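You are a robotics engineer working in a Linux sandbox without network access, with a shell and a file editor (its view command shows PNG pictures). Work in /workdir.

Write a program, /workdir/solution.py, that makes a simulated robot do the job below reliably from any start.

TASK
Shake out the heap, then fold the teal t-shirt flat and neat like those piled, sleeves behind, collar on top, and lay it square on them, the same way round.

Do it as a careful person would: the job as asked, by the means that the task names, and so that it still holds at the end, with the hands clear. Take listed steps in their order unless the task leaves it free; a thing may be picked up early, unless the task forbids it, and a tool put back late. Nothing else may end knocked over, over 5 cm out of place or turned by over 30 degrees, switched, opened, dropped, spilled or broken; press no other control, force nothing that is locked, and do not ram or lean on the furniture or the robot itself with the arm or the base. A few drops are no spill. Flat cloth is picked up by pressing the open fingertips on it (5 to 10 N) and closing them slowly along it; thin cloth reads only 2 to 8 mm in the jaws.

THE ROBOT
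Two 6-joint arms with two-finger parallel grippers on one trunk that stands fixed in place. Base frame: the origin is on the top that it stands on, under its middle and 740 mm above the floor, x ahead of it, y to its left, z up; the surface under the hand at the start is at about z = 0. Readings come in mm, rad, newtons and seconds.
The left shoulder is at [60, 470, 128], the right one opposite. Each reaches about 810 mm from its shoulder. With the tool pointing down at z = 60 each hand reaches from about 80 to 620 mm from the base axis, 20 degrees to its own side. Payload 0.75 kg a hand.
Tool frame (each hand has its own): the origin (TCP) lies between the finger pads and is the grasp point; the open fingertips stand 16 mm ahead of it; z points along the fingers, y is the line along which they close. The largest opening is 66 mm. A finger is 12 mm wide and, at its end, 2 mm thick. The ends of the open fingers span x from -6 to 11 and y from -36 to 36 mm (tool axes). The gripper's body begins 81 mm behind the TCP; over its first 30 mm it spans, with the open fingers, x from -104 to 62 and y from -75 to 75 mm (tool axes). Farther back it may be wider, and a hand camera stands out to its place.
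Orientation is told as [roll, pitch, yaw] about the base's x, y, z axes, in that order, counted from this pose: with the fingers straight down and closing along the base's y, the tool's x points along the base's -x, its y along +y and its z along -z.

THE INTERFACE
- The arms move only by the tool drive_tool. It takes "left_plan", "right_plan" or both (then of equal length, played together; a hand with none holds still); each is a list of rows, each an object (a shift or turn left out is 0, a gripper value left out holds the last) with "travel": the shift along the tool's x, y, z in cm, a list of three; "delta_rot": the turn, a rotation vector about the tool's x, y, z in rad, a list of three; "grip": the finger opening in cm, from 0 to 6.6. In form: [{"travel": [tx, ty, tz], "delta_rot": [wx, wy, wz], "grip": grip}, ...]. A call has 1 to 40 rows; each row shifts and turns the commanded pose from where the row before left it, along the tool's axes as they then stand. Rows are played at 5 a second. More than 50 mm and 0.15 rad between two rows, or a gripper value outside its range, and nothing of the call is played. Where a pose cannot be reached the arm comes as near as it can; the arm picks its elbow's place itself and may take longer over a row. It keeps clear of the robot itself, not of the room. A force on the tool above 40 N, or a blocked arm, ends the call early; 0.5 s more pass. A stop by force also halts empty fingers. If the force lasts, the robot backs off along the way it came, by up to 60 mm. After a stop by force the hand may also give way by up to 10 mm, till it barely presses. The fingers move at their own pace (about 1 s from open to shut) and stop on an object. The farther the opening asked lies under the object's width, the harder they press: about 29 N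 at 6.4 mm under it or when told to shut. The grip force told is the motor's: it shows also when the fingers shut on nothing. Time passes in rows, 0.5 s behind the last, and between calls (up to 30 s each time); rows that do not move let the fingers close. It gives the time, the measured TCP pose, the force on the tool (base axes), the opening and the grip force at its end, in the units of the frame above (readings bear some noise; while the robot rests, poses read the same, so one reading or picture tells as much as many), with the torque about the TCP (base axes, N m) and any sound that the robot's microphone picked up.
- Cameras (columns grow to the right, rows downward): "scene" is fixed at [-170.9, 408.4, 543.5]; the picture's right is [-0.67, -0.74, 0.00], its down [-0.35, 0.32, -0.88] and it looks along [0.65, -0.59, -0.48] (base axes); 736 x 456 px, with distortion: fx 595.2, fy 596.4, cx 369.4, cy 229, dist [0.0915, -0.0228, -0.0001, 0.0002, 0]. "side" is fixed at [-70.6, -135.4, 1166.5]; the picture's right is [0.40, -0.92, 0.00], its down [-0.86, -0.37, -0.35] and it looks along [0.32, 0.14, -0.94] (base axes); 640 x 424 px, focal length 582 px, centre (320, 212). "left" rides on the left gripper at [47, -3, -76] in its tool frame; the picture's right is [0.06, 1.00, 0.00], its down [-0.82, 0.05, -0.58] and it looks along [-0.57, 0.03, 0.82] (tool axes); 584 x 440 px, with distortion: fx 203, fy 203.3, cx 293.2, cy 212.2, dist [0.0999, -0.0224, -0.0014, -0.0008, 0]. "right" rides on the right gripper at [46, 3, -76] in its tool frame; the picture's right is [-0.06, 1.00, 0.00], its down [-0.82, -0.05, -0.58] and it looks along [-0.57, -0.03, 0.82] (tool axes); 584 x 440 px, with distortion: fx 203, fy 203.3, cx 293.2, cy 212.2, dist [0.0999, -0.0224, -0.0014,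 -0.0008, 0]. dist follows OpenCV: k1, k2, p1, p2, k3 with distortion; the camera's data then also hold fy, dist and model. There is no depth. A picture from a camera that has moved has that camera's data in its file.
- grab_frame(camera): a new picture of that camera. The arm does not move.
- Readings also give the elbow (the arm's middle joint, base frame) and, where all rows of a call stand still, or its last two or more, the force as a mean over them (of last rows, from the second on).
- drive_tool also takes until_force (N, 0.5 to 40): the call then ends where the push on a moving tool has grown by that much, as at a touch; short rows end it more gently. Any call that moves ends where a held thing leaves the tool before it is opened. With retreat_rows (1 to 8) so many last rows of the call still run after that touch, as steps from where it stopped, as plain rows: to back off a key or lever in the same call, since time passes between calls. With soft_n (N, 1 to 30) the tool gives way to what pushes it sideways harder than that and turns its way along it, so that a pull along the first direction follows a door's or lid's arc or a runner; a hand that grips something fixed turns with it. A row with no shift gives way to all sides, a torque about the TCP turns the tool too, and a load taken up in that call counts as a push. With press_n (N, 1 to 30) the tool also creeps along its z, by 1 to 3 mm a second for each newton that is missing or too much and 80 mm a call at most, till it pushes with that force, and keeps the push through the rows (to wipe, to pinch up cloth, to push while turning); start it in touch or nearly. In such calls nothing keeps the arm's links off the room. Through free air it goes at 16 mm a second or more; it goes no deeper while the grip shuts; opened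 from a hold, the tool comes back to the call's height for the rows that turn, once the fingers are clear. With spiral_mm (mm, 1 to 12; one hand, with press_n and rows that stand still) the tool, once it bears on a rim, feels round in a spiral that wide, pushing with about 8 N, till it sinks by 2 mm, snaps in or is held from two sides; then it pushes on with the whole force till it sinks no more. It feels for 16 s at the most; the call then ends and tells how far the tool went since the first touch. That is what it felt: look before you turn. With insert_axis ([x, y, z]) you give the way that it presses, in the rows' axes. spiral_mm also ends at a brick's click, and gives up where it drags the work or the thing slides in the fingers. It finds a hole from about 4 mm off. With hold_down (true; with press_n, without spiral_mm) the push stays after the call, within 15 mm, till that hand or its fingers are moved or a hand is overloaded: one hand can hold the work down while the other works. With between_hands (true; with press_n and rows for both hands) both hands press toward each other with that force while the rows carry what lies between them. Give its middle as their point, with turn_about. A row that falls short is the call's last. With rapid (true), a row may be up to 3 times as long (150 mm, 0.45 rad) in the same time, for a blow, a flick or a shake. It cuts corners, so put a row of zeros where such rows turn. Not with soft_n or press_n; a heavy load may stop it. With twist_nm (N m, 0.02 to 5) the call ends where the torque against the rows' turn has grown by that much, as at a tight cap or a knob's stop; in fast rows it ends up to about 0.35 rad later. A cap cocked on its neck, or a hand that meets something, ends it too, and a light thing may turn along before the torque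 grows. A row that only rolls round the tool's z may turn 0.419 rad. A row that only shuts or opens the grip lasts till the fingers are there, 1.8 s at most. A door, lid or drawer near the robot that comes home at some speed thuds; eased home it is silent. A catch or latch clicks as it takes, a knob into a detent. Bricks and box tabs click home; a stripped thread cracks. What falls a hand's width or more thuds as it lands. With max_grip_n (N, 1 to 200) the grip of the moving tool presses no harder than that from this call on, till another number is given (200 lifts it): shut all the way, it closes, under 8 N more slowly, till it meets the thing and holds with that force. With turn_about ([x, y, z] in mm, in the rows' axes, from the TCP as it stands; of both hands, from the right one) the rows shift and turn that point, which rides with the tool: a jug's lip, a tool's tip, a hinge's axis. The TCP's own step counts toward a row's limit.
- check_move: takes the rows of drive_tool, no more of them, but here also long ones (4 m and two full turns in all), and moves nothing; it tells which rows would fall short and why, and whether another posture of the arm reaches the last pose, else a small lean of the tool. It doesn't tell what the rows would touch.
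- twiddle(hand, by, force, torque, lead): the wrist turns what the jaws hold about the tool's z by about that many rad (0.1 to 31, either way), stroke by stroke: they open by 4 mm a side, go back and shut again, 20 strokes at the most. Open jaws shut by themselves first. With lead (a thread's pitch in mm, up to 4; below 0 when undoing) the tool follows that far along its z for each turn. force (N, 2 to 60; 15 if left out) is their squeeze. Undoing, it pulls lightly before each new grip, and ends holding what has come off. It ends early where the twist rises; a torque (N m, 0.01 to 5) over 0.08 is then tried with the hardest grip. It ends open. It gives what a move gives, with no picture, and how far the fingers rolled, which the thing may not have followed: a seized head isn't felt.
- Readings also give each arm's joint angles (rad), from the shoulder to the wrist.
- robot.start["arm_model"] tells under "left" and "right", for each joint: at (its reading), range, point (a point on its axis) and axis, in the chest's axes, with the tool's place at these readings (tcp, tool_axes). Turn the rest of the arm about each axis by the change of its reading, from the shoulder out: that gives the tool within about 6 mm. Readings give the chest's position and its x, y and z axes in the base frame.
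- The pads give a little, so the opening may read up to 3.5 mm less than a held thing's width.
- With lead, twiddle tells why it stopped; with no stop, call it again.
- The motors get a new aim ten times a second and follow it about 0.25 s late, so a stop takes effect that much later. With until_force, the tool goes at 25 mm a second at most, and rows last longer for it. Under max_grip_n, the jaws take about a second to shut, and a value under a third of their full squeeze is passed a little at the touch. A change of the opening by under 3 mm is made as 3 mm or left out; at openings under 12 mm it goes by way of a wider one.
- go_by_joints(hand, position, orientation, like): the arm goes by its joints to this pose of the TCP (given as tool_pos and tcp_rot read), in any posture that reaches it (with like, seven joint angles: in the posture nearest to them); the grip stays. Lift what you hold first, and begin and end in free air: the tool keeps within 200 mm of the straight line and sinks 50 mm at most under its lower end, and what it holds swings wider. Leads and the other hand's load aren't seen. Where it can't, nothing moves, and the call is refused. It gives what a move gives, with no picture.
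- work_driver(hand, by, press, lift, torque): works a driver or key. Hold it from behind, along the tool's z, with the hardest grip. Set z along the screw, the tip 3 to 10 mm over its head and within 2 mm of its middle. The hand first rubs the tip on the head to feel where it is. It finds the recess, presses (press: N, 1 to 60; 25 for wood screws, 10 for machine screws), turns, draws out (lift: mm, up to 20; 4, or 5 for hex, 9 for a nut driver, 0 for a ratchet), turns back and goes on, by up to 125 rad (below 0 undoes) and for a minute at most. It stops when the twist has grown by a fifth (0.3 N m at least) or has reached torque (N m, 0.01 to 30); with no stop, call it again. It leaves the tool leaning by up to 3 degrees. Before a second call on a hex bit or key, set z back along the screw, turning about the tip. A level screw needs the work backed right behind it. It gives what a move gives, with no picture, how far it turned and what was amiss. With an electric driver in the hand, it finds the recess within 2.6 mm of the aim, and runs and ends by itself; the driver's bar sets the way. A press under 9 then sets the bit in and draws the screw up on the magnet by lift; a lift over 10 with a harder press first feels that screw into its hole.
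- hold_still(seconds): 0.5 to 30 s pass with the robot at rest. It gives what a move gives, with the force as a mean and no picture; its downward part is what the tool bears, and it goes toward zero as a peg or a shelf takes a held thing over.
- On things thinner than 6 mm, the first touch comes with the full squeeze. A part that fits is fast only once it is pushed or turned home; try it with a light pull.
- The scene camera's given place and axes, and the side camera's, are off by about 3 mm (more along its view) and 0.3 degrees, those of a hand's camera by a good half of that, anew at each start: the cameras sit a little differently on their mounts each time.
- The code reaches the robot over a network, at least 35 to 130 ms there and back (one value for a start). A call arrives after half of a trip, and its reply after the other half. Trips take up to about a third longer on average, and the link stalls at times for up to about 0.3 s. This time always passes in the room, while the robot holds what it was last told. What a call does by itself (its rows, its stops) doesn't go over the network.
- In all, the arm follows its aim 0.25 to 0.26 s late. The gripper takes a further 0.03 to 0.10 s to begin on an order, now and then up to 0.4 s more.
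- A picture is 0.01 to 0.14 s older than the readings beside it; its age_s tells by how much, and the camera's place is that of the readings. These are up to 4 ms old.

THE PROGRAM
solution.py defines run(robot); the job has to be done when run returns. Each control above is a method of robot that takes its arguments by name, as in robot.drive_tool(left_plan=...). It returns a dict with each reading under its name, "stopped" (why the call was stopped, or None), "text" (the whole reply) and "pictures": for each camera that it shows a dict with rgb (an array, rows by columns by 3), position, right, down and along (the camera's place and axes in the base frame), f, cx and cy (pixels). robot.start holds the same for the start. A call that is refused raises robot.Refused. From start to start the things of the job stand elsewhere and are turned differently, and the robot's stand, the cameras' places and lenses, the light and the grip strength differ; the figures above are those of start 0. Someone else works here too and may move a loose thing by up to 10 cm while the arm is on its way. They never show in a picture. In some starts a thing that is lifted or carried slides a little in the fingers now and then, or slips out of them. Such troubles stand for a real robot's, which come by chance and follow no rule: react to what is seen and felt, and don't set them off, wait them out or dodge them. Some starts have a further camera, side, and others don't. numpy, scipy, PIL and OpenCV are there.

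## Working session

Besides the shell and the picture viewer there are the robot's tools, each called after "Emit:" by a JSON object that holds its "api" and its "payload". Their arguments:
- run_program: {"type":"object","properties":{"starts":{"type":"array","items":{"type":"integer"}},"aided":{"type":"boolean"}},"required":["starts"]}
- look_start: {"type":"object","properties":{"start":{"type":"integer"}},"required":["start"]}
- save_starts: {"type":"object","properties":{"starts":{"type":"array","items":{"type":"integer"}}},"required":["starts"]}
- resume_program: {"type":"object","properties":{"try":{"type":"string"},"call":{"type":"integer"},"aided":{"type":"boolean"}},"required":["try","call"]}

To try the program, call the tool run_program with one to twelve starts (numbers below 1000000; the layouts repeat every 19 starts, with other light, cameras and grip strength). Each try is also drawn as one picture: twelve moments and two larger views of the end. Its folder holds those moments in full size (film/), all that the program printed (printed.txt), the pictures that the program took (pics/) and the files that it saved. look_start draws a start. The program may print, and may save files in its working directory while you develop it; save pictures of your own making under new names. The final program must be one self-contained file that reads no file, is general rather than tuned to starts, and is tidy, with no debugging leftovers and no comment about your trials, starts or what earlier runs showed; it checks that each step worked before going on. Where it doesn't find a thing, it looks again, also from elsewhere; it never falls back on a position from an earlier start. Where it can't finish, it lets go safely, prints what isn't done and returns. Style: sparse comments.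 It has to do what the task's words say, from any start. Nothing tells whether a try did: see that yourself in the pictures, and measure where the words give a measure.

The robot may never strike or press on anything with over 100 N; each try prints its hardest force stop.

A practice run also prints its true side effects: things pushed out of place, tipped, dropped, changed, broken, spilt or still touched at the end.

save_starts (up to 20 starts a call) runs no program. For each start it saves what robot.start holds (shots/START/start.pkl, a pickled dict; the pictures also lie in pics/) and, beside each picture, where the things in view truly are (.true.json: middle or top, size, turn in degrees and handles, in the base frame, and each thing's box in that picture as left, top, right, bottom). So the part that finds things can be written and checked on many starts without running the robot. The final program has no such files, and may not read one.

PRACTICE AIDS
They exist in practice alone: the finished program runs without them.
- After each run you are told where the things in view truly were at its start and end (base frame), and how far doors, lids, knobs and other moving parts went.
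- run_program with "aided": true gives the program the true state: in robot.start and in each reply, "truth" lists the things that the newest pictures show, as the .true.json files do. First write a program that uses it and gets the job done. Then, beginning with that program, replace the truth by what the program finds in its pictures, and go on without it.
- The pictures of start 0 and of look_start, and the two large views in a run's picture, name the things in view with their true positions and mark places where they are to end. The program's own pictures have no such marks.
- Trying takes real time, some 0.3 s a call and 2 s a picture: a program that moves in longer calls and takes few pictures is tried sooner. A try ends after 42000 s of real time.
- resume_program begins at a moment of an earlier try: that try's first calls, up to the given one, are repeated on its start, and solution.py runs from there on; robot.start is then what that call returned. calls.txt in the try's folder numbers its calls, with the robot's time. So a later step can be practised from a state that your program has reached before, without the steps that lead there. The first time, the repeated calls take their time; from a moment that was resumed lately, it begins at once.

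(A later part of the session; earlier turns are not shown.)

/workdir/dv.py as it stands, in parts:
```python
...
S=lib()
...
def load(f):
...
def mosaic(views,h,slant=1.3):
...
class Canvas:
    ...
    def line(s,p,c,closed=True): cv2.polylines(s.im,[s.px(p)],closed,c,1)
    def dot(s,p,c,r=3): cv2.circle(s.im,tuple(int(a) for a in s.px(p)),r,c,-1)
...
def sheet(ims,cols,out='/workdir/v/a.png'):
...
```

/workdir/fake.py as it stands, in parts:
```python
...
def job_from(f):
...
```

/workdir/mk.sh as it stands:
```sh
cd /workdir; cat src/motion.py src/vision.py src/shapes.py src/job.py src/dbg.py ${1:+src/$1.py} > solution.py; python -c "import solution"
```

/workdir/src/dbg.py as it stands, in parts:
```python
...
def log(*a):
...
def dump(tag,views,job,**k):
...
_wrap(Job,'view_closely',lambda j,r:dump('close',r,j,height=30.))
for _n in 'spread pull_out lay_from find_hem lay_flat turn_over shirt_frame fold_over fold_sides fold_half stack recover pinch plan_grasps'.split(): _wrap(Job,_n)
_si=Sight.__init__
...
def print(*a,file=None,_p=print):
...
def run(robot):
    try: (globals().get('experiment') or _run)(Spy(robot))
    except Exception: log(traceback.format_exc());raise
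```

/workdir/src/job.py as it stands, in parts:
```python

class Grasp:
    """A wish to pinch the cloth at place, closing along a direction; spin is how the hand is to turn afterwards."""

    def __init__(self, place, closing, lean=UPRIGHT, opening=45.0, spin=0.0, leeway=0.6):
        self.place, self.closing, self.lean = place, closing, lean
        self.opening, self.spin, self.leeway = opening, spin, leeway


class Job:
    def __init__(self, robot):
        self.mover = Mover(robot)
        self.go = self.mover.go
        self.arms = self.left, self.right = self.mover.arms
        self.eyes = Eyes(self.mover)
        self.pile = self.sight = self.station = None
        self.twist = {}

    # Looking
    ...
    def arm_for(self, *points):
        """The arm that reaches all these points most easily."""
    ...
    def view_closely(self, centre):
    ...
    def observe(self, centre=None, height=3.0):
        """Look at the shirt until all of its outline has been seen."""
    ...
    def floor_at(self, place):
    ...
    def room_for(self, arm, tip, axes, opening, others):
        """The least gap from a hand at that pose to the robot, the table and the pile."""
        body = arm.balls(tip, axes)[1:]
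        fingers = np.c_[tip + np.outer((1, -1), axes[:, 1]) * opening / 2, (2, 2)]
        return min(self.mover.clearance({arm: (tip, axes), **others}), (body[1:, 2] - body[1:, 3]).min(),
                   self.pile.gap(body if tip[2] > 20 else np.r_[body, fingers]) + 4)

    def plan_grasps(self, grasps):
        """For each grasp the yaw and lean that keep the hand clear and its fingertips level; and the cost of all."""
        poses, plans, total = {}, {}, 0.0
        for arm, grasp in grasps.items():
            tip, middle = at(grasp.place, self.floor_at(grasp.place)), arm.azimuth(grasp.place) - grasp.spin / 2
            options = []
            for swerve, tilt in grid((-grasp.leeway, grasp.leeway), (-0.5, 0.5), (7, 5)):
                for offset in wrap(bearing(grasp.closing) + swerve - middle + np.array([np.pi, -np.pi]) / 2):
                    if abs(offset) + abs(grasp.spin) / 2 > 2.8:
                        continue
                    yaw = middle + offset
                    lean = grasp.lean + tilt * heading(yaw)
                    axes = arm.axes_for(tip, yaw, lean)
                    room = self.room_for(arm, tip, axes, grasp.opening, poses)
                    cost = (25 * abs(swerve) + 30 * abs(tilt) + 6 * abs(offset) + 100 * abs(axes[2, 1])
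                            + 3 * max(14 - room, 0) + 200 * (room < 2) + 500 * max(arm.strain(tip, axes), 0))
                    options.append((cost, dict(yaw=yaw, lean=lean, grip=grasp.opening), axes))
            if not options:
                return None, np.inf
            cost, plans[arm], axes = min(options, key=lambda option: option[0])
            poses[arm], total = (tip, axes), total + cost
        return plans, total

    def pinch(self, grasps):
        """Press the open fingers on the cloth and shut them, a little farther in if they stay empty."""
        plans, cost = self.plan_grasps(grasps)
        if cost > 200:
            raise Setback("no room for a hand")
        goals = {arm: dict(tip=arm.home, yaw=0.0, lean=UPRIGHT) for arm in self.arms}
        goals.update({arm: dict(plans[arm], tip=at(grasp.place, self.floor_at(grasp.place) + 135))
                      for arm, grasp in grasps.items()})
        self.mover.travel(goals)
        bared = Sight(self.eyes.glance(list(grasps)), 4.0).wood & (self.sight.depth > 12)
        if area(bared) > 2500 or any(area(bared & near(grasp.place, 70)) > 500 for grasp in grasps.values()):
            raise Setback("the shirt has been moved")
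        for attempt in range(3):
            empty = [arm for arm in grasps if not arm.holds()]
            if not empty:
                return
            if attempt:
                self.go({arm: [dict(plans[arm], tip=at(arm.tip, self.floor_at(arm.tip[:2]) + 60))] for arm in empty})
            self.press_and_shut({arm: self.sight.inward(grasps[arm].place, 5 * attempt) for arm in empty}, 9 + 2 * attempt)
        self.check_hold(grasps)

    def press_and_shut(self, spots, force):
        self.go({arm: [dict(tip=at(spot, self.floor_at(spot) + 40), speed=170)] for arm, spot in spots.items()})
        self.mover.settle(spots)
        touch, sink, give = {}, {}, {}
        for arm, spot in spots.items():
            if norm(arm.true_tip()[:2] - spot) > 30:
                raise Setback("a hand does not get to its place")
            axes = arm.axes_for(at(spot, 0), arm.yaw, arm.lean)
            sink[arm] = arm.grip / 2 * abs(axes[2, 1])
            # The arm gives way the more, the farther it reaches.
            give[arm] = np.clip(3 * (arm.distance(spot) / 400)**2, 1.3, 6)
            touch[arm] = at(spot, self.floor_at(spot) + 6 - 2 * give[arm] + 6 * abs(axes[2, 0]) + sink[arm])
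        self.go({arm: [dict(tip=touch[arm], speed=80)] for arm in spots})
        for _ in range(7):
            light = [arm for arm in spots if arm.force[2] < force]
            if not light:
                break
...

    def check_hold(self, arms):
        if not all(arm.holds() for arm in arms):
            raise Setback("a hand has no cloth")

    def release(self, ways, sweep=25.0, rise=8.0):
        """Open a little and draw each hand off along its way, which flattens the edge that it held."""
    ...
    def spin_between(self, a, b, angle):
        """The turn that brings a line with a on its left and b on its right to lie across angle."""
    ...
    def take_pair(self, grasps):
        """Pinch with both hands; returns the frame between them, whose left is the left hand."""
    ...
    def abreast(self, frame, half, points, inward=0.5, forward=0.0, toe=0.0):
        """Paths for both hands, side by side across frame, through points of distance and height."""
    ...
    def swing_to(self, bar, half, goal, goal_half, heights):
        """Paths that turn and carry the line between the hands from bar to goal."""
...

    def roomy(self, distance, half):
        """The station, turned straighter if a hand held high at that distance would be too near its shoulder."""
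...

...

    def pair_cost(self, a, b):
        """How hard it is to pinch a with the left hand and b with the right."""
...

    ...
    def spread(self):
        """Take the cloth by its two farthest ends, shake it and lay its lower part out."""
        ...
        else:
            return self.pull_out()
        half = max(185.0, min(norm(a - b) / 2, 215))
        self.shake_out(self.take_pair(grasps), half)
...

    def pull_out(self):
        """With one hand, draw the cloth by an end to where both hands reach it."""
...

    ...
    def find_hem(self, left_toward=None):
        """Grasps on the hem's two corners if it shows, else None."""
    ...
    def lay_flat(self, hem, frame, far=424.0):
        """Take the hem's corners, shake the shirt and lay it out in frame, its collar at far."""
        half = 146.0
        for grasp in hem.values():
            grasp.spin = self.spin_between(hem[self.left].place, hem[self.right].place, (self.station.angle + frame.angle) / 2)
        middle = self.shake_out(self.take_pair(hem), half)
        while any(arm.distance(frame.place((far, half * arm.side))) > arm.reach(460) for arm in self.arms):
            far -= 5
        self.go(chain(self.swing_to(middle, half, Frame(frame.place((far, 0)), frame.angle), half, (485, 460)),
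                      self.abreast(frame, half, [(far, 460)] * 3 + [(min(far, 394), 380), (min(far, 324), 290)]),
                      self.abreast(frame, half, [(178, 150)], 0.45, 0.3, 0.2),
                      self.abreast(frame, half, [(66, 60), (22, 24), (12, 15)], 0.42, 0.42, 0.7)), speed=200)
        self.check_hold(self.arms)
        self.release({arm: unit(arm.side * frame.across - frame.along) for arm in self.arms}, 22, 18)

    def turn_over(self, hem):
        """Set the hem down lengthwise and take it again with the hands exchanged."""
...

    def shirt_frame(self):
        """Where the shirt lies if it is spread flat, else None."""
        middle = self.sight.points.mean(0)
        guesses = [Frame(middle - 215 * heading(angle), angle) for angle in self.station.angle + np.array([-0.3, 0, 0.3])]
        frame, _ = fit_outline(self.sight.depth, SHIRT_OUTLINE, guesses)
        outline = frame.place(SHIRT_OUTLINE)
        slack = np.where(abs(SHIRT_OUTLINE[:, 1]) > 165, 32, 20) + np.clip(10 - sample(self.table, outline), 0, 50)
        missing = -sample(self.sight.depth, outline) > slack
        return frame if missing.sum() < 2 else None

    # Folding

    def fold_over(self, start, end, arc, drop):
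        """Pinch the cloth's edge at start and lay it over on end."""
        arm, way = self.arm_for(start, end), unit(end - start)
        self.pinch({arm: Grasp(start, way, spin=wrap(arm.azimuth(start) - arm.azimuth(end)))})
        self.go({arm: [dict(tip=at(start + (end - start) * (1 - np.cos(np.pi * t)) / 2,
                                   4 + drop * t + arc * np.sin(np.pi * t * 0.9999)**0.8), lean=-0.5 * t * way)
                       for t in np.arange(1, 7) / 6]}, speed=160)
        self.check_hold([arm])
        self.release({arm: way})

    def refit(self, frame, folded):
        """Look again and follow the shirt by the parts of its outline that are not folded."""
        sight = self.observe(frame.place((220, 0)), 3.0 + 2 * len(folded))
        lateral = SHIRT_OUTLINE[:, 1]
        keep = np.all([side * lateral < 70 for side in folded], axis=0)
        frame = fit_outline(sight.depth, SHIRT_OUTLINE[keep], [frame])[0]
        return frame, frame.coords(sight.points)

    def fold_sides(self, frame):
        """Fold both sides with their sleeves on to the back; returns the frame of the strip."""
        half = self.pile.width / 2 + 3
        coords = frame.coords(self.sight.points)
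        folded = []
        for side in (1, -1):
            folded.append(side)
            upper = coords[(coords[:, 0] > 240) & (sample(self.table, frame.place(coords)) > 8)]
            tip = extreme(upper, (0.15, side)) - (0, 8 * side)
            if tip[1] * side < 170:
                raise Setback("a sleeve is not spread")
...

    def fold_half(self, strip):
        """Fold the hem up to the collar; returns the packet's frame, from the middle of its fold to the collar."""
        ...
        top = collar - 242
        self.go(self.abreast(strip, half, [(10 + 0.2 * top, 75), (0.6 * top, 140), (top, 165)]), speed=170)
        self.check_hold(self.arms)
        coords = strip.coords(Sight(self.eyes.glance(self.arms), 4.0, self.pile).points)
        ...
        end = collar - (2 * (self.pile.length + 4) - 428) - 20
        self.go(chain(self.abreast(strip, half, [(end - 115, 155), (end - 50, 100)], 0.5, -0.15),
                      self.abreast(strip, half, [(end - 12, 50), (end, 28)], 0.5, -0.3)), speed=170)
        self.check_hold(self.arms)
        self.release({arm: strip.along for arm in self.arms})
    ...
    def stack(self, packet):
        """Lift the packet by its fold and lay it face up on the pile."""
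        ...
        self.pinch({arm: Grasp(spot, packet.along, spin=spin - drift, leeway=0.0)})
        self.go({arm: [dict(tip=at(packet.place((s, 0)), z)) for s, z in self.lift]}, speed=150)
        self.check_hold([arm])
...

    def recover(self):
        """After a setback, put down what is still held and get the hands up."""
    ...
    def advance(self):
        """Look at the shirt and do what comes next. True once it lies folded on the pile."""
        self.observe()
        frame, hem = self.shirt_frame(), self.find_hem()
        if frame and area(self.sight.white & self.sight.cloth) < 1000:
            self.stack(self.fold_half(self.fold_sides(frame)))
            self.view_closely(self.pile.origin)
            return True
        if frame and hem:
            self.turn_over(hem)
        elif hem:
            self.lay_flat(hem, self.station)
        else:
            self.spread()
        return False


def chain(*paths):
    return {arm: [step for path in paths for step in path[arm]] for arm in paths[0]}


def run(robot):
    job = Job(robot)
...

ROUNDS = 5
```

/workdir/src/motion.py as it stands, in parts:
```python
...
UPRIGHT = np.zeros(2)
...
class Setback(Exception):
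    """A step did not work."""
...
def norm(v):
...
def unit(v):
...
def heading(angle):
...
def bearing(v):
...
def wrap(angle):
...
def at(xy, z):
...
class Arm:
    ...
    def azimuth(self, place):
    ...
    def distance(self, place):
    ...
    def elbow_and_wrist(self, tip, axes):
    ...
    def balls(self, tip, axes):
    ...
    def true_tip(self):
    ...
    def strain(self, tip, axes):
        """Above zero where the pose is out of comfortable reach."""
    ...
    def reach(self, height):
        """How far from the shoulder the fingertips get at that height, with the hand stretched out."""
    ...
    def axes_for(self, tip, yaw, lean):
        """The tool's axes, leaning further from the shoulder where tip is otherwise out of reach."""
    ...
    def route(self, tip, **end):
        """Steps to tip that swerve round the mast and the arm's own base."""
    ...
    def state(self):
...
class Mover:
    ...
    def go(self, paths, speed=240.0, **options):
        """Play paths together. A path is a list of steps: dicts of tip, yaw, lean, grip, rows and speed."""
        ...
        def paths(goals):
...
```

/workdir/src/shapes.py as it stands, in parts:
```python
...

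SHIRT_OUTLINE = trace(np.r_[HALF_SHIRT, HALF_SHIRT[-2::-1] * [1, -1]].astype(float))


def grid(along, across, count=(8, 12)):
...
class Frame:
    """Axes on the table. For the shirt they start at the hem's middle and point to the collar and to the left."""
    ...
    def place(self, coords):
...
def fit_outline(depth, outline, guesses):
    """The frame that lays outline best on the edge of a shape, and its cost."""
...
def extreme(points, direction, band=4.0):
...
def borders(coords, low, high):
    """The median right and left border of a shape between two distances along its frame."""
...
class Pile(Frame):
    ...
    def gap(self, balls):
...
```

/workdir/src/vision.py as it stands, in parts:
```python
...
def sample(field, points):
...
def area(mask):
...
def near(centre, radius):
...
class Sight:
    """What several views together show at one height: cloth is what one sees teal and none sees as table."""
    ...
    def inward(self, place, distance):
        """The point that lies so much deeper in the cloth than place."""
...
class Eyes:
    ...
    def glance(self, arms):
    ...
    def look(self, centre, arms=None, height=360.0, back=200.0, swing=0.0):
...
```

View /workdir/v/a.png

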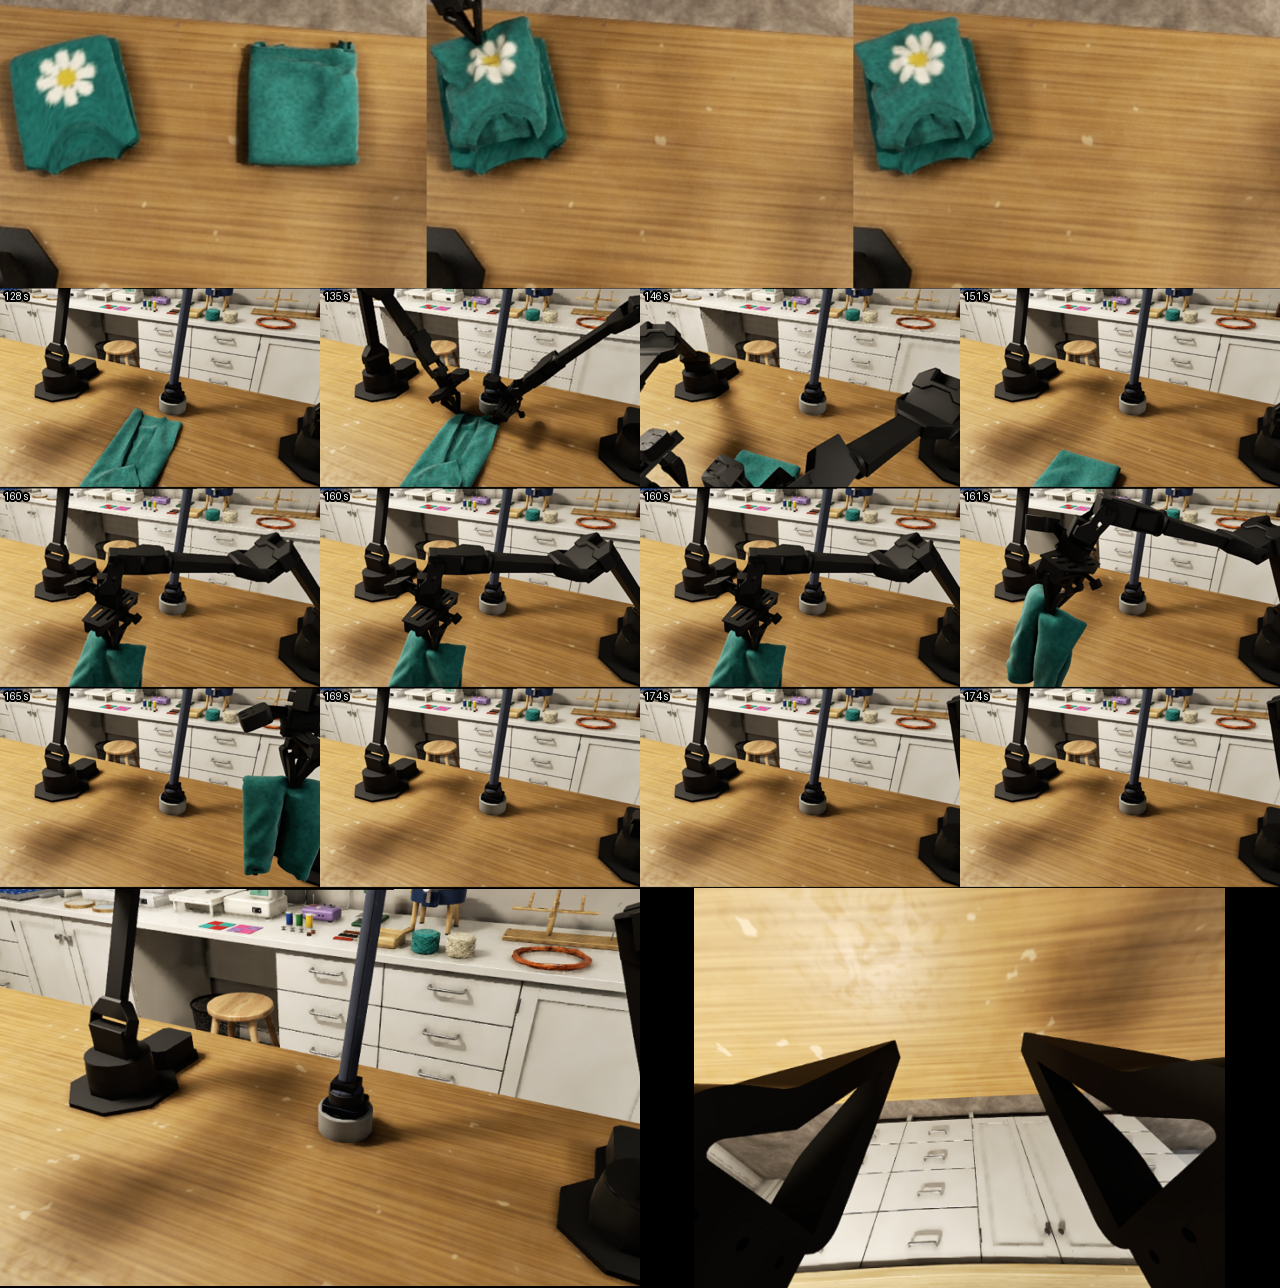

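```bash
cd /workdir; cat src/e5.py src/e6.py src/e7.py src/e8.py src/e9.py | cut -c1-260; python - <<'E'
from dv import *
ims=[]
fr=S.Frame((67.9,0.6),np.radians(-0.2))
for n in ('06','07'):
    d=load(f'runs/017_start11/{n}_look.pkl');c=Canvas(mosaic(d['views'][:2],d['height']),(40,540,-270,270),2.4)
    c.line(fr.place(S.SHIRT_OUTLINE),(255,255,255))
    for v in (93,-93,0): c.line(fr.place([(0,v),(434,v)]),(255,255,0))
    c.dot((395,198),(255,0,0));c.dot((399,9),(255,0,0));ims.append(c.im)
sheet(ims,2)
E
```

```text
def run(robot):
    m=Mover(robot);L,R=m.arms
    m.go({a:[dict(tip=np.array([260,a.side*620,280.]),yaw=a.side*.6,lean=UPRIGHT)] for a in m.arms})
    V=lambda c:View(robot.grab_frame(camera=c)['pictures'][c])
    ref=grain(V('side'));S={L:[],R:[]}
    for x,y,z,yaw,lx,ly in [(300,260,230,-.9,-.1,.2),(250,170,190,-2.0,.1,.2),(330,160,210,-2.3,-.1,-.25),(150,190,190,-1.2,-.25,.1),(200,160,200,0.,-.3,-.3)]:
        m.go({a:[dict(tip=np.array([x,y*a.side,z]),yaw=yaw*a.side,lean=np.array([lx,ly*a.side])),dict(rows=1)] for a in m.arms})
        for a in m.arms:
            v=V(a.name);j=a.joints(*a.reading);g=register(ref,hand_view(a,v,j))
            log(a.name,g and len(g[1]))
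            if g: S[a].append((v,j,g[1],g[2]))
    for a in m.arms:
        fit_arm(a,S[a]);log(a.name,np.degrees(a.errors[:6]),a.errors[6:],a.errors.round(5).tolist(),a.mount.round(5).tolist())
    t=[t for t in robot.start['truth'] if t['name']=='teal t-shirt'][0];c=np.array(t['centre'][:2]);oc=np.array(t['own_corners'])[:,:2]
    a,b=oc[2],oc[3]
    if a[1]<b[1]:a,b=b,a
    d=unit(a-b)
    pinch(m,{L:(a-d*3,perp(d),-d*.3,45),R:(b+d*3,perp(d),d*.3,45)},hover=80)
    two=lambda pts,w,**k:{x:[dict(tip=np.array([px,x.side*w,pz],float),**k) for px,pz in pts] for x in m.arms}
    m.go({x:[dict(tip=at(x.tip,150)),dict(tip=np.array([260,x.side*100,400.]),yaw=-x.side*np.pi/2,lean=np.array([0,-.5*x.side])),dict(tip=np.array([260,x.side*115,400.]))] for x in m.arms});show(m,'up')
    m.go(two([(260,400)],270),until_force=10);show(m,'taut');log(m.reply['text'][:200])
    snap(m,'a')
    w=(L.true_tip()[1]-R.true_tip()[1])/2-15
    m.go(two([(260,400)],w))
    m.go(two([(320,380),(200,400),(320,380),(260,400)],w),speed=600,rapid=True)
    m.go(two([(440,340),(420,270),(330,170),(220,80),(150,35)],w));show(m,'laid')
    m.go({a:[dict(grip=50)] for a in m.arms})
    park(m);snap(m,'b')
    oc=np.array(truth(m)['own_corners'])[:,:2];a,b=oc[0],oc[1];log(truth(m))
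    if a[1]<b[1]:a,b=b,a
    d=unit(a-b);n=perp(d)
    pinch(m,{L:(a-d*14+n*2,n,(0,0),45),R:(b+d*14+n*2,n,(0,0),45)},tag='p')
    m.go(two([(380,100),(300,300),(300,490)],138));show(m,'up');snap(m,'c',('scene','left','right'))
    m.go(two([(360,470),(240,470),(360,470),(300,490)],138),speed=600,rapid=True);show(m,'shaken')
    m.go(two([(520,440),(490,380),(420,290)],138));m.go(two([(270,150),(150,60),(100,22),(88,14)],138,lean=np.array([.6,0])));show(m,'laid')
    snap(m,'q',('scene','left','right'))
    m.go({a:[dict(grip=30),dict(tip=a.tip+[-25,0,20])] for a in m.arms})
    park(m);show(m,'park');snap(m,'d');log(truth(m))

def run(robot):
    m=Mover(robot);L,R=m.arms;cal11(m)
    fold1(m,L,(112,152),(112,28),'a',45);fold1(m,R,(420,-222),(420,58),'b',95);park(m);snap(m,'c',['side'])
    fold1(m,R,(112,-150),(112,-26),'d',45);park(m,[R]);snap(m,'e',['side'])
    fold1(m,L,(425,232),(425,-42),'f',95,zend=20);park(m);snap(m,'g')

def run(robot):
    m=Mover(robot);L,R=m.arms;cal11(m)
    P=mask_of(m,'s');ax=unit([434,14]);n=perp(ax);o=np.array([96,0.])
    for a,s in((L,1),(R,-1)):
        tip=extreme(P,n*s);v=(tip-o)@n*s;p=tip-n*s*8;q=p-n*s*(2*(v-8-90)-4);log(tip,v,p,q)
        fold1(m,a,p,q,'a'+a.name[0],95,zend=14);park(m,[a]);P=mask_of(m,'b'+a.name[0])
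    s=(P-o)@ax;lo,hi=s.min(),s.max();mid=P[s<lo+30].mean(0);v=(mid-o)@n;top=(P[(s>hi-90)&(s<hi-40)].mean(0)-o)@n
    log(lo,hi,v,top)
    fold1(m,R,o+ax*(lo+4)+n*v,o+ax*(hi-30)+n*top,'c',140,zend=22,l1=-.2);park(m);snap(m,'d')

def wipe(m,a,p,q,base=6):
    p,q=np.array(p,float),np.array(q,float);u=unit(q-p);z=base+3-np.clip(12*(a.distance(p)/550)**2,5,15)
    m.go({a:[dict(tip=at(p,90),yaw=a.yaw_closing(u,p),lean=UPRIGHT,grip=0),dict(tip=at(p,30),speed=150)]})
    m.go({a:[dict(tip=at(p,z),speed=80)]});show(m,'wipe0',[a])
    m.go({a:[dict(tip=at(q,z),speed=50)]});show(m,'wipe1',[a])
    m.go({a:[dict(tip=at(q,100))]})
def run(robot):
    m=Mover(robot);L,R=m.arms;cal11(m)
    fold1(m,L,(148,148),(100,14),'a',55,zend=12,sweep=25);park(m,[L]);snap(m,'b',['side'])
    wipe(m,R,(125,-76),(125,-36));park(m,[R]);snap(m,'c')

def run(robot):
    m=Mover(robot);L,R=m.arms;cal11(m)
    p=np.array([93,-22.]);q=np.array([492,8.]);u=unit(q-p);a=R
    pinch2(m,{a:(p,u,-u*.2,44)},'a')
    path=[dict(tip=at(p+(q-p)*(1-np.cos(t))/2,24*t/np.pi+130*np.sin(t)**.8+4),lean=u*(-.2)) for t in np.linspace(0,np.pi-1e-6,9)[1:]]
    m.go({a:path[:4]},speed=200);snap(m,'b',['scene'])
    m.go({a:path[4:6]},speed=200);snap(m,'c',['scene'])
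    m.go({a:path[6:]},speed=200);show(m,'over');snap(m,'d',['scene'])
    m.go({a:[dict(grip=25),dict(tip=at(q+u*30,32),speed=100),dict(tip=at(q+u*30,110))]})
    park(m,[R]);snap(m,'e')
```

View /workdir/v/a.png

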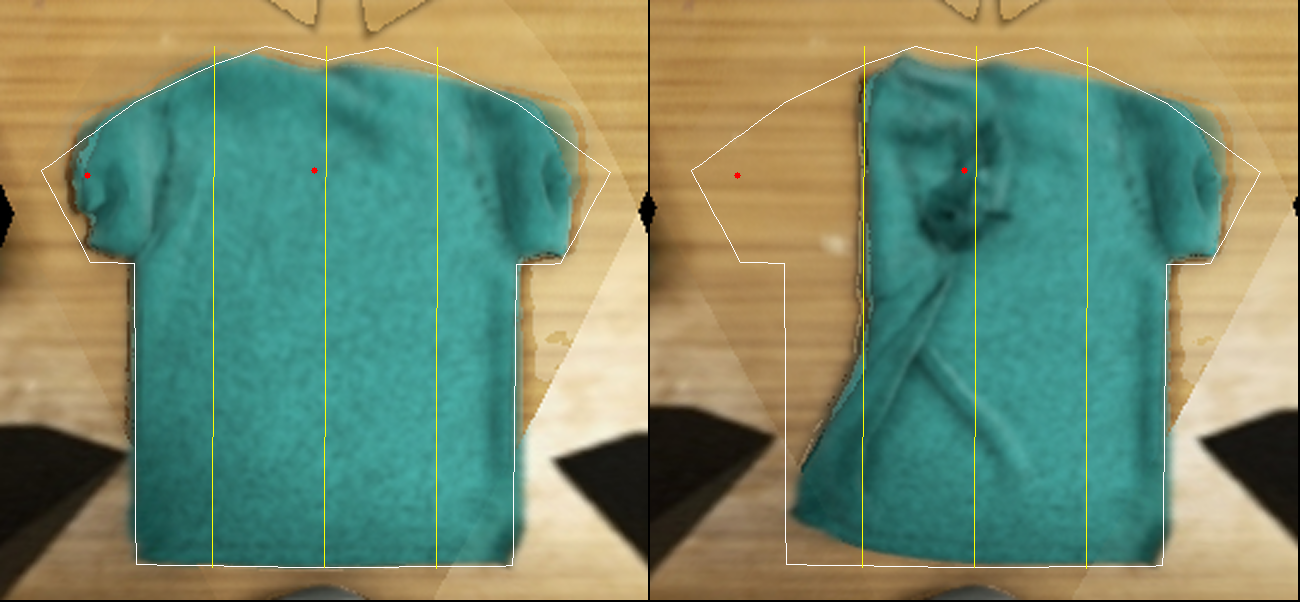

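```bash
cd /workdir; grep -n -B12 -A3 -i "force\|SETBACK" runs/017_start3/log.txt | cut -c1-230 | head -60; echo ======; grep -n -B9 -A2 "40 N\|orce" runs/017_start4/log.txt | cut -c1-230 | head -40; python dv.py 7 0.8 290 '017_start3/0[3-7]_look' '017_start1/0[45]_look' '017_start6/0[45]_look' '017_start4/0[4-7]_look' '017_start9/0[4-7]_look' '017_start13/0[4-7]_look'
```

```text
46-> lay_flat call 54 [{left:G([340.2  -7.5],-172,sp 0.0), right:G([ 153.7 -242.7],98,sp 0.0)}, Frame([ 87.3 -13. ],-45.0)]
47-> pinch call 54 [{left:G([340.2  -7.5],-172,sp -0.1), right:G([ 153.7 -242.7],98,sp -0.1)}]
48-< plan_grasps [{left:{yaw:-1.43, lean:[-0.   0.2], grip:45.00}, right:{yaw:0.14, lean:[0. 0.], grip:45.00}}, 56.17]
49-  reg 67(7,3.8) 115(8,4.9)
50-  go 55 t89 real 465  | l [340.  -8. 135.] e [ 0.  1. -3.] F [-4.  5.  0.] o 44.9 | r [ 154. -243.  135.] e [ 3. -1. -0.] F [1. 2. 5.] o 44.9
51-  reg 13(3,3.5) 25(4,0.8)
52-  go 59 t92 real 469  | l [340.  -8.  40.] e [3. 1. 0.] F [-10.  17.   3.] o 44.9 | r [ 154. -243.   40.] e [3. 1. 1.] F [1. 3. 5.] o 44.9
53-  go 60 t93 real 480  | l [340.  -8.  -4.] e [ 1. -3. 24.] F [-3.  2. 26.] o 44.4 | r [ 154. -243.    3.] e [ 3. -0.  4.] F [-1. -1. 14.] o 44.7
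54-  go 61 t95 real 545  | l [340.  -8.  -5.] e [21. -0. 26.] F [ 3. -1. 21.] o 0.0 | r [ 154. -243.    3.] e [3. 1. 3.] F [ 0. -0.  9.] o 3.2
55-  go 62 t96 real 572  | l [340.  -8.  60.] e [ -0.   2. -20.] F [ 12. -24.  -1.] o 45.2
56-  go 63 t97 real 588  | l [335.  -8.  40.] e [ 3.  2. -4.] F [ 4. -7.  4.] o 45.2
57-  go 64 t98 real 613  | l [335.  -8.  -4.] e [ 3. -1. 24.] F [-6. 10. 26.] o 44.7
58:  go 65 t100 real 647 stopped in row 5 (left hand): the force on the tool passed its limit at 57 N (the readings | l [335. -12.   2.] e [0. 0. 0.] F [-1.  1.  0.] o 0.0
59:  SETBACK pinch stopped in row 5 (left hand): the force on the tool passed its limit at 57 N (the readings are from after the stop)
60:PRINT stopped in row 5 (left hand): the force on the tool passed its limit at 57 N (the readings are from after the stop)
61-> recover call 65 []
62-  go 66 t101 real 674  | l [335. -12. 140.] e [ -0.  -1. -10.] F [ 5. -9. -2.] o 40.0 | r [ 154. -243.  140.] e [ 1. -1. -4.] F [ 1.  0. -6.] o 40.0
63-> observe call 66 []
======
28-< plan_grasps [{left:{yaw:-1.44, lean:[ 0.  -0.3], grip:45.00}, right:{yaw:1.70, lean:[-0.   0.3], grip:45.00}}, 6.67]
29-  reg 219(3,1.7) 284(4,1.2)
30-  go 38 t71 real 194  | l [234. -48. 135.] e [-0.  3. -9.] F [-6. 15. -3.] o 45.1 | r [ 263. -268.  135.] e [ 3. -1. -0.] F [-3. -0.  1.] o 45.1
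31-  reg 27(6,1.8) 39(2,0.7)
32-  go 42 t73 real 198  | l [234. -48.  40.] e [ 2.  1. -2.] F [ 0. -2.  5.] o 45.1 | r [ 263. -268.   40.] e [ 4. -1.  2.] F [0. 1. 6.] o 45.1
33-  go 43 t74 real 207  | l [234. -48.  -3.] e [2. 0. 8.] F [-2.  6. 21.] o 45.4 | r [ 263. -268.    5.] e [-0. -1.  1.] F [1. 0. 5.] o 45.1
34-  go 44 t75 real 219  | r [ 263. -268.    3.] e [-0. -1.  1.] F [1. 1. 6.] o 45.1
35-  go 45 t76 real 232  | r [ 263. -268.    2.] e [ 0. -1.  2.] F [ 0. -1.  8.] o 45.1
36-  go 46 t77 real 244  | r [ 263. -268.    0.] e [ 0. -1.  3.] F [-2. -4. 18.] o 45.6
37:  go 47 t78 real 263 stopped in row 1 (right hand): the force on the tool passed its limit at 40 N (the reading | l [225. -50.   4.] e [0. 0. 0.] F [ 0. -0.  1.] o 3.1 | r [ 261. -269.    3.] e [0. 0. 0.] F [ 1.  1. -2.] o 2.8
38:  SETBACK pinch stopped in row 1 (right hand): the force on the tool passed its limit at 40 N (the readings are from after the stop)
39:PRINT stopped in row 1 (right hand): the force on the tool passed its limit at 40 N (the readings are from after the stop)
40-> recover call 47 []
41-  go 48 t79 real 285  | l [225. -50. 140.] e [  3.   2. -15.] F [ 0. -1. -6.] o 40.0 | r [ 261. -269.  140.] e [-2. -0. -8.] F [ 1.  1. -5.] o 39.8
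```

View /workdir/v/a.png

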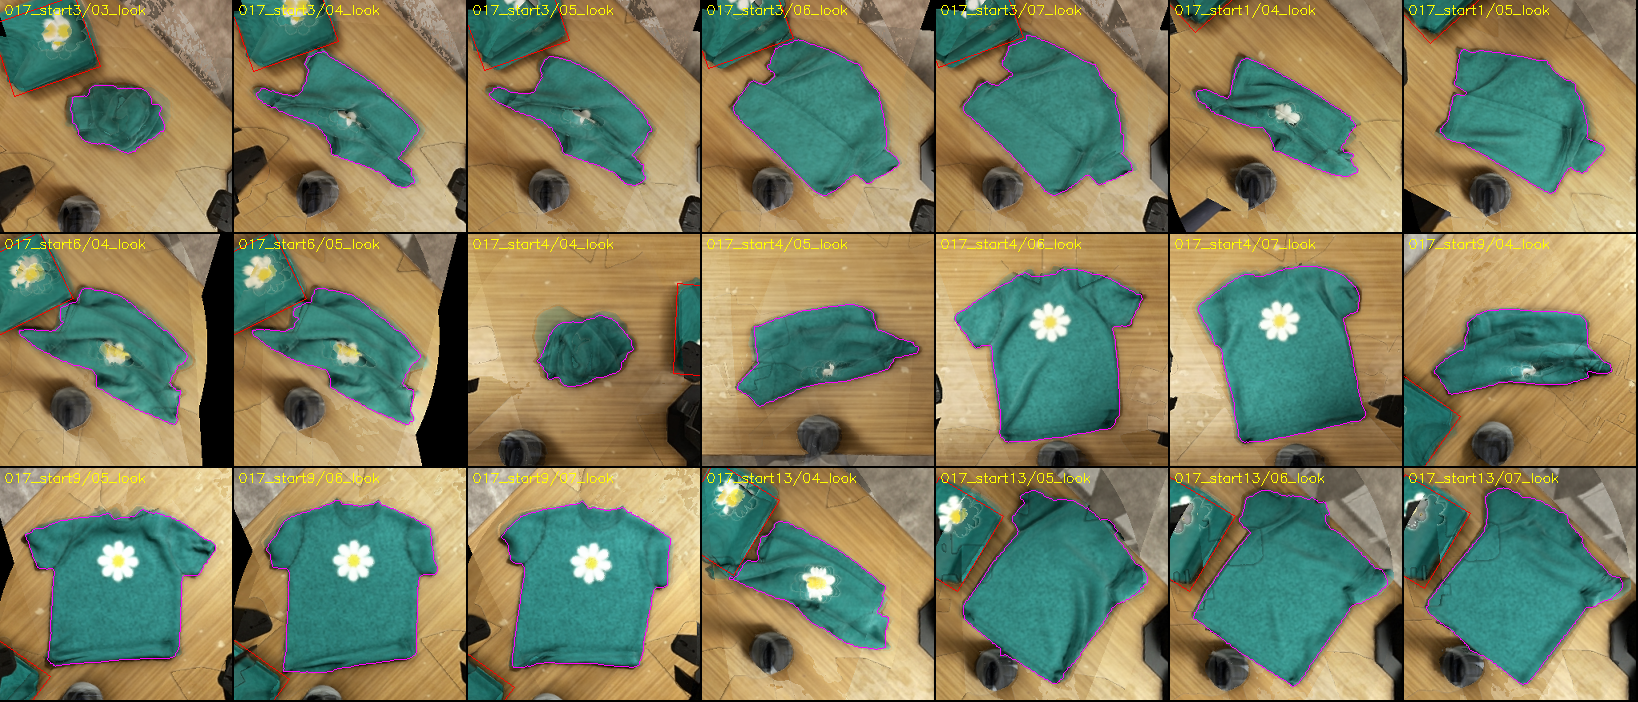

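```bash
cd /workdir; cp -r src old/src_017; python - <<'E'
import re
p='src/job.py';s=open(p).read()
def rep(a,b,n=1):
    global s
    assert a in s,a
    s=s.replace(a,b,n)
def between(a,b,new):
    global s
    i=s.index(a);j=s.index(b,i);s=s[:i]+new+s[j:]

rep('''    def plan_grasps(self, grasps):''','''    def unease(self, arm, tip, yaw, lean):
        """Above zero where a pose strains the arm or brings it close to the robot, the table or the pile."""
        axes = arm.axes_for(tip, yaw, lean)
        body, wrist = arm.balls(tip, axes), arm.elbow_and_wrist(tip, axes)[1]
        room = min(gap(body, arm.fixed), (body[2:, 2] - body[2:, 3]).min(), self.pile.gap(body[2:]))
        return max(14 - room, 0) + 100 * max(arm.strain(tip, axes), 0) + 0.3 * max(120 - arm.distance(wrist), 0)

    def eased(self, paths):
        """The paths with each hand leaning as near to what is asked as its arm easily can."""
        result = {}
        for arm, path in paths.items():
            state, last, result[arm] = dict(tip=arm.tip, yaw=arm.yaw, lean=arm.lean), UPRIGHT, []
            for step in path:
                state.update({key: step[key] for key in state if key in step})
                costs = np.linalg.norm(LEANS, axis=1) + 0.7 * np.linalg.norm(LEANS - last, axis=1)
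                least = np.inf
                for k in np.argsort(costs):
                    if costs[k] >= least:
                        break
                    cost = costs[k] + 0.1 * self.unease(arm, state["tip"], state["yaw"], state["lean"] + LEANS[k])
                    if cost < least:
                        least, last = cost, LEANS[k]
                result[arm].append(dict(step, lean=state["lean"] + last))
        return result

    def carry(self, paths, **options):
        """Move the hands that hold cloth, and check that they still do."""
        self.go(self.eased(paths), **options)
        self.check_hold(paths)

    def plan_grasps(self, grasps):''')
rep('''self.pile.gap(body if tip[2] > 20 else np.r_[body, fingers]) + 4)''','''self.pile.gap(body if tip[2] > 20 else np.r_[body, fingers]) - 3)''')
rep('''self.sight.inward(grasps[arm].place, 5 * attempt)''','''self.sight.inward(grasps[arm].place, 7 * attempt)''')
rep('''bared = Sight(self.eyes.glance(list(grasps)), 4.0).wood & (self.sight.depth > 12)
        if area(bared) > 2500 or any(area(bared & near(grasp.place, 70)) > 500 for grasp in grasps.values()):''',
'''bared = Sight(self.eyes.glance(list(grasps)), 4.0).wood & (self.sight.depth > 14)
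        if area(bared) > 3500 or any(area(bared & near(grasp.place, 60)) > 700 for grasp in grasps.values()):''')
between('''        for _ in range(7):
            light''','''    def check_hold''','''        for _ in range(8):
            light = [arm for arm in spots if arm.force[2] < force]
            if not light:
                break
            self.go({arm: [dict(tip=arm.tip - [0, 0, give[arm] * (0.6 if arm.force[2] > force - 2 else 1)])] for arm in light})
        down = [arm for arm in spots if arm.true_tip()[2] < self.floor_at(spots[arm]) + sink[arm] + 17]
        if not down:
            return
        try:
            self.go({arm: [dict(grip=0, tip=arm.tip - [0, 0, sink[arm]], rows=5), dict(rows=2)] for arm in down})
        except Setback:
            self.go({arm: [dict(rows=3)] for arm in down})

''')
between('''    def roomy''','''    def pair_cost''','''    def within_reach(self, frame, far, half, height):
        """The greatest distance along frame, up to far, at which both hands can be held at that height."""
        while far > 100 and any(arm.distance(frame.place((far, half * arm.side))) > arm.reach(height) for arm in self.arms):
            far -= 5
        return far

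    def shake_out(self, bar, halves):
        """Lift the held cloth to the station, stretch it and shake it. Returns the hands' frame and half distance."""
        held = norm(self.left.tip - self.right.tip) / 2
        middle = Frame(self.station.place((self.within_reach(self.station, 270, halves[-1], 485) - 55, 0)), self.station.angle)
        lift = {arm: [dict(tip=at(arm.tip, 130))] for arm in self.arms}
        self.carry(chain(lift, self.swing_to(bar, held, middle, min(halves[0], max(held, 125)), (220, 485))))
        for half in halves:
            self.carry(self.abreast(middle, half, [(0, 485)]), speed=120)
            lack = half - norm(self.left.true_tip() - self.right.true_tip()) / 2
            if lack > 6:
                half -= lack + 3
                break
        self.carry(self.abreast(middle, half, [(55, 470), (-55, 470), (55, 470), (0, 485)]), speed=600, rapid=True)
        return middle, half

''')
between('''        half = max(185.0''','''    def pull_out''','''        middle, half = self.shake_out(self.take_pair(grasps), (150, 175, 190, 203, 214))
        far = self.within_reach(self.station, 370, half, 410)
        slope = [(s, 410 - far + s) for s in np.linspace(far, 70, 4)]
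        self.carry(self.abreast(self.station, half, [((far + 215) / 2, 450)] + slope + [(65, 70)]), speed=220)
        self.go({arm: [dict(grip=45), dict(tip=arm.tip + [0, 0, 90])] for arm in self.arms})

''')
between('''        half = 146.0
        for grasp in hem''','''    def turn_over''','''        for grasp in hem.values():
            grasp.spin = self.spin_between(hem[self.left].place, hem[self.right].place, (self.station.angle + frame.angle) / 2)
        middle, half = self.shake_out(self.take_pair(hem), (146,))
        far = self.within_reach(frame, far, half, 450)
        self.carry(chain(self.swing_to(middle, half, Frame(frame.place((far, 0)), frame.angle), half, (485, 450)),
                         self.abreast(frame, half, [(min(far, 400), 380), (min(far, 330), 290)]),
                         self.abreast(frame, half, [(184, 150)], 0.45, 0.3, 0.2),
                         self.abreast(frame, half, [(72, 60), (30, 24), (20, 15)], 0.42, 0.42, 0.7)), speed=220)
        self.release({arm: unit(arm.side * frame.across - frame.along) for arm in self.arms}, 22, 18)

''')
between('''    def shirt_frame''','''    def fold_half''','''    def shirt_frame(self):
        """Where the shirt lies if it is spread flat, else None."""
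        middle = self.sight.points.mean(0)
        guesses = [Frame(middle - 215 * heading(angle), angle) for angle in self.station.angle + np.array([-0.3, 0, 0.3])]
        frame, _ = fit_outline(self.sight.depth, self.on_table(self.station, BODY_OUTLINE), guesses)
        body = frame.place(self.on_table(frame, BODY_OUTLINE))
        sleeves = frame.place(grid((285, 330), (-174, 174), (2, 2)))
        flat = (sample(self.sight.depth, body) < -18).sum() < 2 and sample(self.sight.depth, sleeves).min() > -3
        return frame if flat and norm(frame.origin - self.station.origin) < 50 else None

    def on_table(self, frame, coords):
        return coords[sample(self.table, frame.place(coords)) > 8]

    # Folding

    def fold_over(self, start, end, arc, drop):
        """Pinch the cloth's edge at start and lay it over on end."""
        arm, way = self.arm_for(start, end), unit(end - start)
        self.pinch({arm: Grasp(start, way, spin=wrap(arm.azimuth(start) - arm.azimuth(end)))})
        self.carry({arm: [dict(tip=at(start + (end - start) * (1 - np.cos(np.pi * t)) / 2,
                                      4 + drop * t + arc * np.sin(np.pi * t * 0.9999)**0.8), lean=-0.5 * t * way)
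                          for t in np.arange(1, 7) / 6]}, speed=160)
        self.release({arm: way})

    def look_along(self, frame):
        return frame.coords(self.observe(frame.place((220, 0)), 5.0).points)

    def fold_side(self, frame, side):
        """Fold a side on to the back: first by its sleeve, then by whatever still sticks out."""
        half = self.pile.width / 2 + 2
        coords = frame.coords(self.sight.points)
        edge = side * borders(coords, 306, 324)[int(side > 0)] - 8
        self.fold_over(frame.place((315, side * edge)), frame.place((315, side * (2 * half + 20 - edge))), 95, 14)
        for _ in range(3):
            coords = self.look_along(frame) * (1, side)
            out = coords[coords[:, 1] > half + 15]
            if len(out) < 15:
                return
            if out[:, 0].min() < 110:
                start, end = extreme(out, (-0.6, 1)) + (5, -7), np.array([10, 2 * half - 140])
            else:
                start = extreme(out, (0, 1)) - (0, 6)
                end = np.array([start[0], min(2 * half + 10 - start[1], start[1] - 50)])
            self.fold_over(frame.place(start * (1, side)), frame.place(end * (1, side)), 0.4 * abs(end[1] - start[1]), 12)
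        raise Setback("a side is not folded")

    def fold_sides(self, frame):
        """Fold both sides with their sleeves on to the back; returns the frame of the strip."""
        self.fold_side(frame, 1)
        frame, _ = fit_outline(self.sight.depth, self.on_table(frame, BODY_OUTLINE[BODY_OUTLINE[:, 1] < 30]), [frame])
        self.fold_side(frame, -1)
        coords = frame.coords(self.sight.points)
        low, high = (frame.place((s, borders(coords, s - 50, s + 50).mean())) for s in (80, 330))
        strip = Frame(low, bearing(high - low))
        hem = borders(strip.coords(self.sight.points)[:, ::-1], -70, 70)[0]
        return Frame(strip.place((hem, 0)), strip.angle)

''')
rep('''        self.go(self.abreast(strip, half, [(10 + 0.2 * top, 75), (0.6 * top, 140), (top, 165)]), speed=170)
        self.check_hold(self.arms)''','''        self.carry(self.abreast(strip, half, [(10 + 0.2 * top, 75), (0.6 * top, 140), (top, 165)]), speed=170)''')
rep('''        self.go(chain(self.abreast(strip, half, [(end - 115, 155), (end - 50, 100)], 0.5, -0.15),
                      self.abreast(strip, half, [(end - 12, 50), (end, 28)], 0.5, -0.3)), speed=170)
        self.check_hold(self.arms)''','''        self.carry(chain(self.abreast(strip, half, [(end - 115, 155), (end - 50, 100)], 0.5, -0.15),
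                         self.abreast(strip, half, [(end - 12, 50), (end, 28)], 0.5, -0.3)), speed=170)''')
between('''        self.go({arm: [dict(tip=at(packet.place((s, 0)), z))''','''    def recover''','''        self.carry({arm: [dict(tip=at(packet.place((s, 0)), z)) for s, z in self.lift]}, speed=150)
        path = [dict(tip=at(pile.place((end + s, 0)), pile.height + z), lean=-k * pile.along) for s, z, k in self.descent]
        self.carry({arm: arm.route(path[0]["tip"], yaw=arm.yaw + spin, lean=UPRIGHT) + [dict(rows=3)]}, speed=150)
        self.carry({arm: path[1:]}, speed=120)
        self.release({arm: pile.along}, 30)

    lift = [(25, 80), (80, 160), (130, 300)]
    descent = [(-250, 260, 0), (-250, 185, 0), (-200, 175, 0), (-130, 140, 0.1), (-70, 90, 0.3), (-25, 40, 0.6), (0, 16, 0.6)]

''')
between('''        self.observe()
        frame, hem =''','''def chain''','''        self.observe()
        frame, hem = self.shirt_frame(), self.find_hem()
        if frame and area(self.sight.white & self.sight.cloth) < 1000:
            self.lays = 0
            self.stack(self.fold_half(self.fold_sides(frame)))
            self.view_closely(self.pile.origin)
            return True
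        self.lays += 1
        if frame and hem:
            self.lays = 1
            self.turn_over(hem)
        elif hem and self.lays < 3:
            self.lay_flat(hem, self.station)
        else:
            self.lays = 0
            self.spread()
        return False


''')
rep("        self.twist = {}\n","        self.twist, self.lays = {}, 0\n")
rep("ROUNDS = 5","ROUNDS = 6")
s=s.replace("\n\nclass Grasp:","\n\nLEANS = grid((-0.9, 0.9), (-0.9, 0.9), (13, 13))\n\n\nclass Grasp:",1)
open(p,'w').write(s)

p='src/shapes.py';s=open(p).read()
rep('''[1, -1]].astype(float))
''','''[1, -1]].astype(float))
BODY_OUTLINE = SHIRT_OUTLINE[(SHIRT_OUTLINE[:, 0] < 240) | (SHIRT_OUTLINE[:, 0] > 395)]
''')
open(p,'w').write(s)
p='src/dbg.py';s=open(p).read()
rep("fold_over fold_sides","fold_over fold_side fold_sides")
rep("    try: (globals()","    import os;log('cwd',os.getcwd())\n    try: (globals()")
s+='''
_vc=Job.view_closely
_st=Job.stack
def _stack(self,packet):
    _st(self,packet)
    c=self.pile.origin;a=self.arm_for(c)
    dump('final',[v for back,swing in ((130,.3),(20,-.25),(40,.3),(130,-.25)) for v in self.eyes.look(c,[a],250.,back,swing)],self,height=50.)
Job.stack=_stack
'''
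open(p,'w').write(s)
E
./mk.sh; cat > fake2.py <<'E'
from fake import *
import time
np.set_printoptions(precision=1,suppress=True)
for f in [f for a in sys.argv[1:] for f in sorted(glob.glob('runs/'+a+'*.pkl'))]:
    j=job_from(f);t=time.time();j.observe=lambda *a:j.sight;j.view_closely=lambda c:0
    try:
        hem=j.find_hem();fr=j.shirt_frame()
        what='flat' if fr else 'hem' if hem else 'spread'
        if fr and S.area(j.sight.white)>1000: what='turn';j.turn_over(hem)
        elif fr:
            for side in (1,-1):
                j.fold_over(fr.place((315,side*200)),fr.place((315,side*10)),95,14)
                j.fold_over(fr.place((45,side*146)),fr.place((10,side*50)),40,12)
            j.sight.points=j.sight.points[abs(fr.coords(j.sight.points)[:,1])<95]
            j.fold_half(fr);j.stack(S.Frame(fr.place((170,0)),fr.angle))
        elif hem: j.lay_flat(hem,j.station)
        else: j.spread()
        print(f[9:-4],what,'ok','%.1fs'%(time.time()-t))
    except S.Setback as e: print(f[9:-4],what,e,[x.name+':'+str(x.lineno) for x in traceback.extract_tb(e.__traceback__)][0:4])
E
python fake2.py '017_start*/0[356]_look'
```

```text
start0/03_look spread ok 0.8s
start0/05_look hem ok 1.0s
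start0/06_look flat an arm would touch the robot ['<module>:13', 'fold_over:1216', 'release:1048', 'go:263']
start1/03_look spread ok 0.8s
start1/05_look hem ok 0.7s
start1/06_look hem ok 0.7s
start10/03_look spread ok 0.7s
start10/05_look hem ok 0.6s
start10/06_look hem ok 0.7s
start11/03_look spread ok 0.7s
start11/05_look hem ok 0.7s
start11/06_look flat ok 2.7s
start13/03_look spread no smooth way for the arm ['<module>:17', 'spread:1132', 'carry:969', 'go:263']
start13/05_look hem ok 0.7s
start13/06_look flat an arm would touch the robot ['<module>:13', 'fold_over:1216', 'release:1048', 'go:263']
start14/03_look spread ok 0.7s
start14/05_look hem ok 0.7s
start14/06_look hem ok 0.6s
start15/03_look spread ok 0.7s
start15/05_look hem ok 0.7s
start15/06_look hem ok 0.7s
start3/03_look spread no smooth way for the arm ['<module>:17', 'spread:1132', 'carry:969', 'go:263']
start3/05_look hem ok 0.7s
start3/06_look hem ok 0.7s
start4/03_look spread ok 0.7s
start4/05_look hem ok 0.9s
start4/06_look hem ok 0.7s
start5/03_look spread ok 0.7s
start5/05_look hem ok 0.7s
start5/06_look hem ok 0.7s
start6/03_look spread no smooth way for the arm ['<module>:17', 'spread:1129', 'shake_out:1093', 'carry:969']
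start6/05_look hem ok 0.9s
start6/06_look hem ok 0.9s
start9/03_look spread ok 0.7s
start9/05_look hem ok 0.6s
start9/06_look hem no room for a hand ['<module>:16', 'lay_flat:1173', 'take_pair:1059', 'pinch:999']
```

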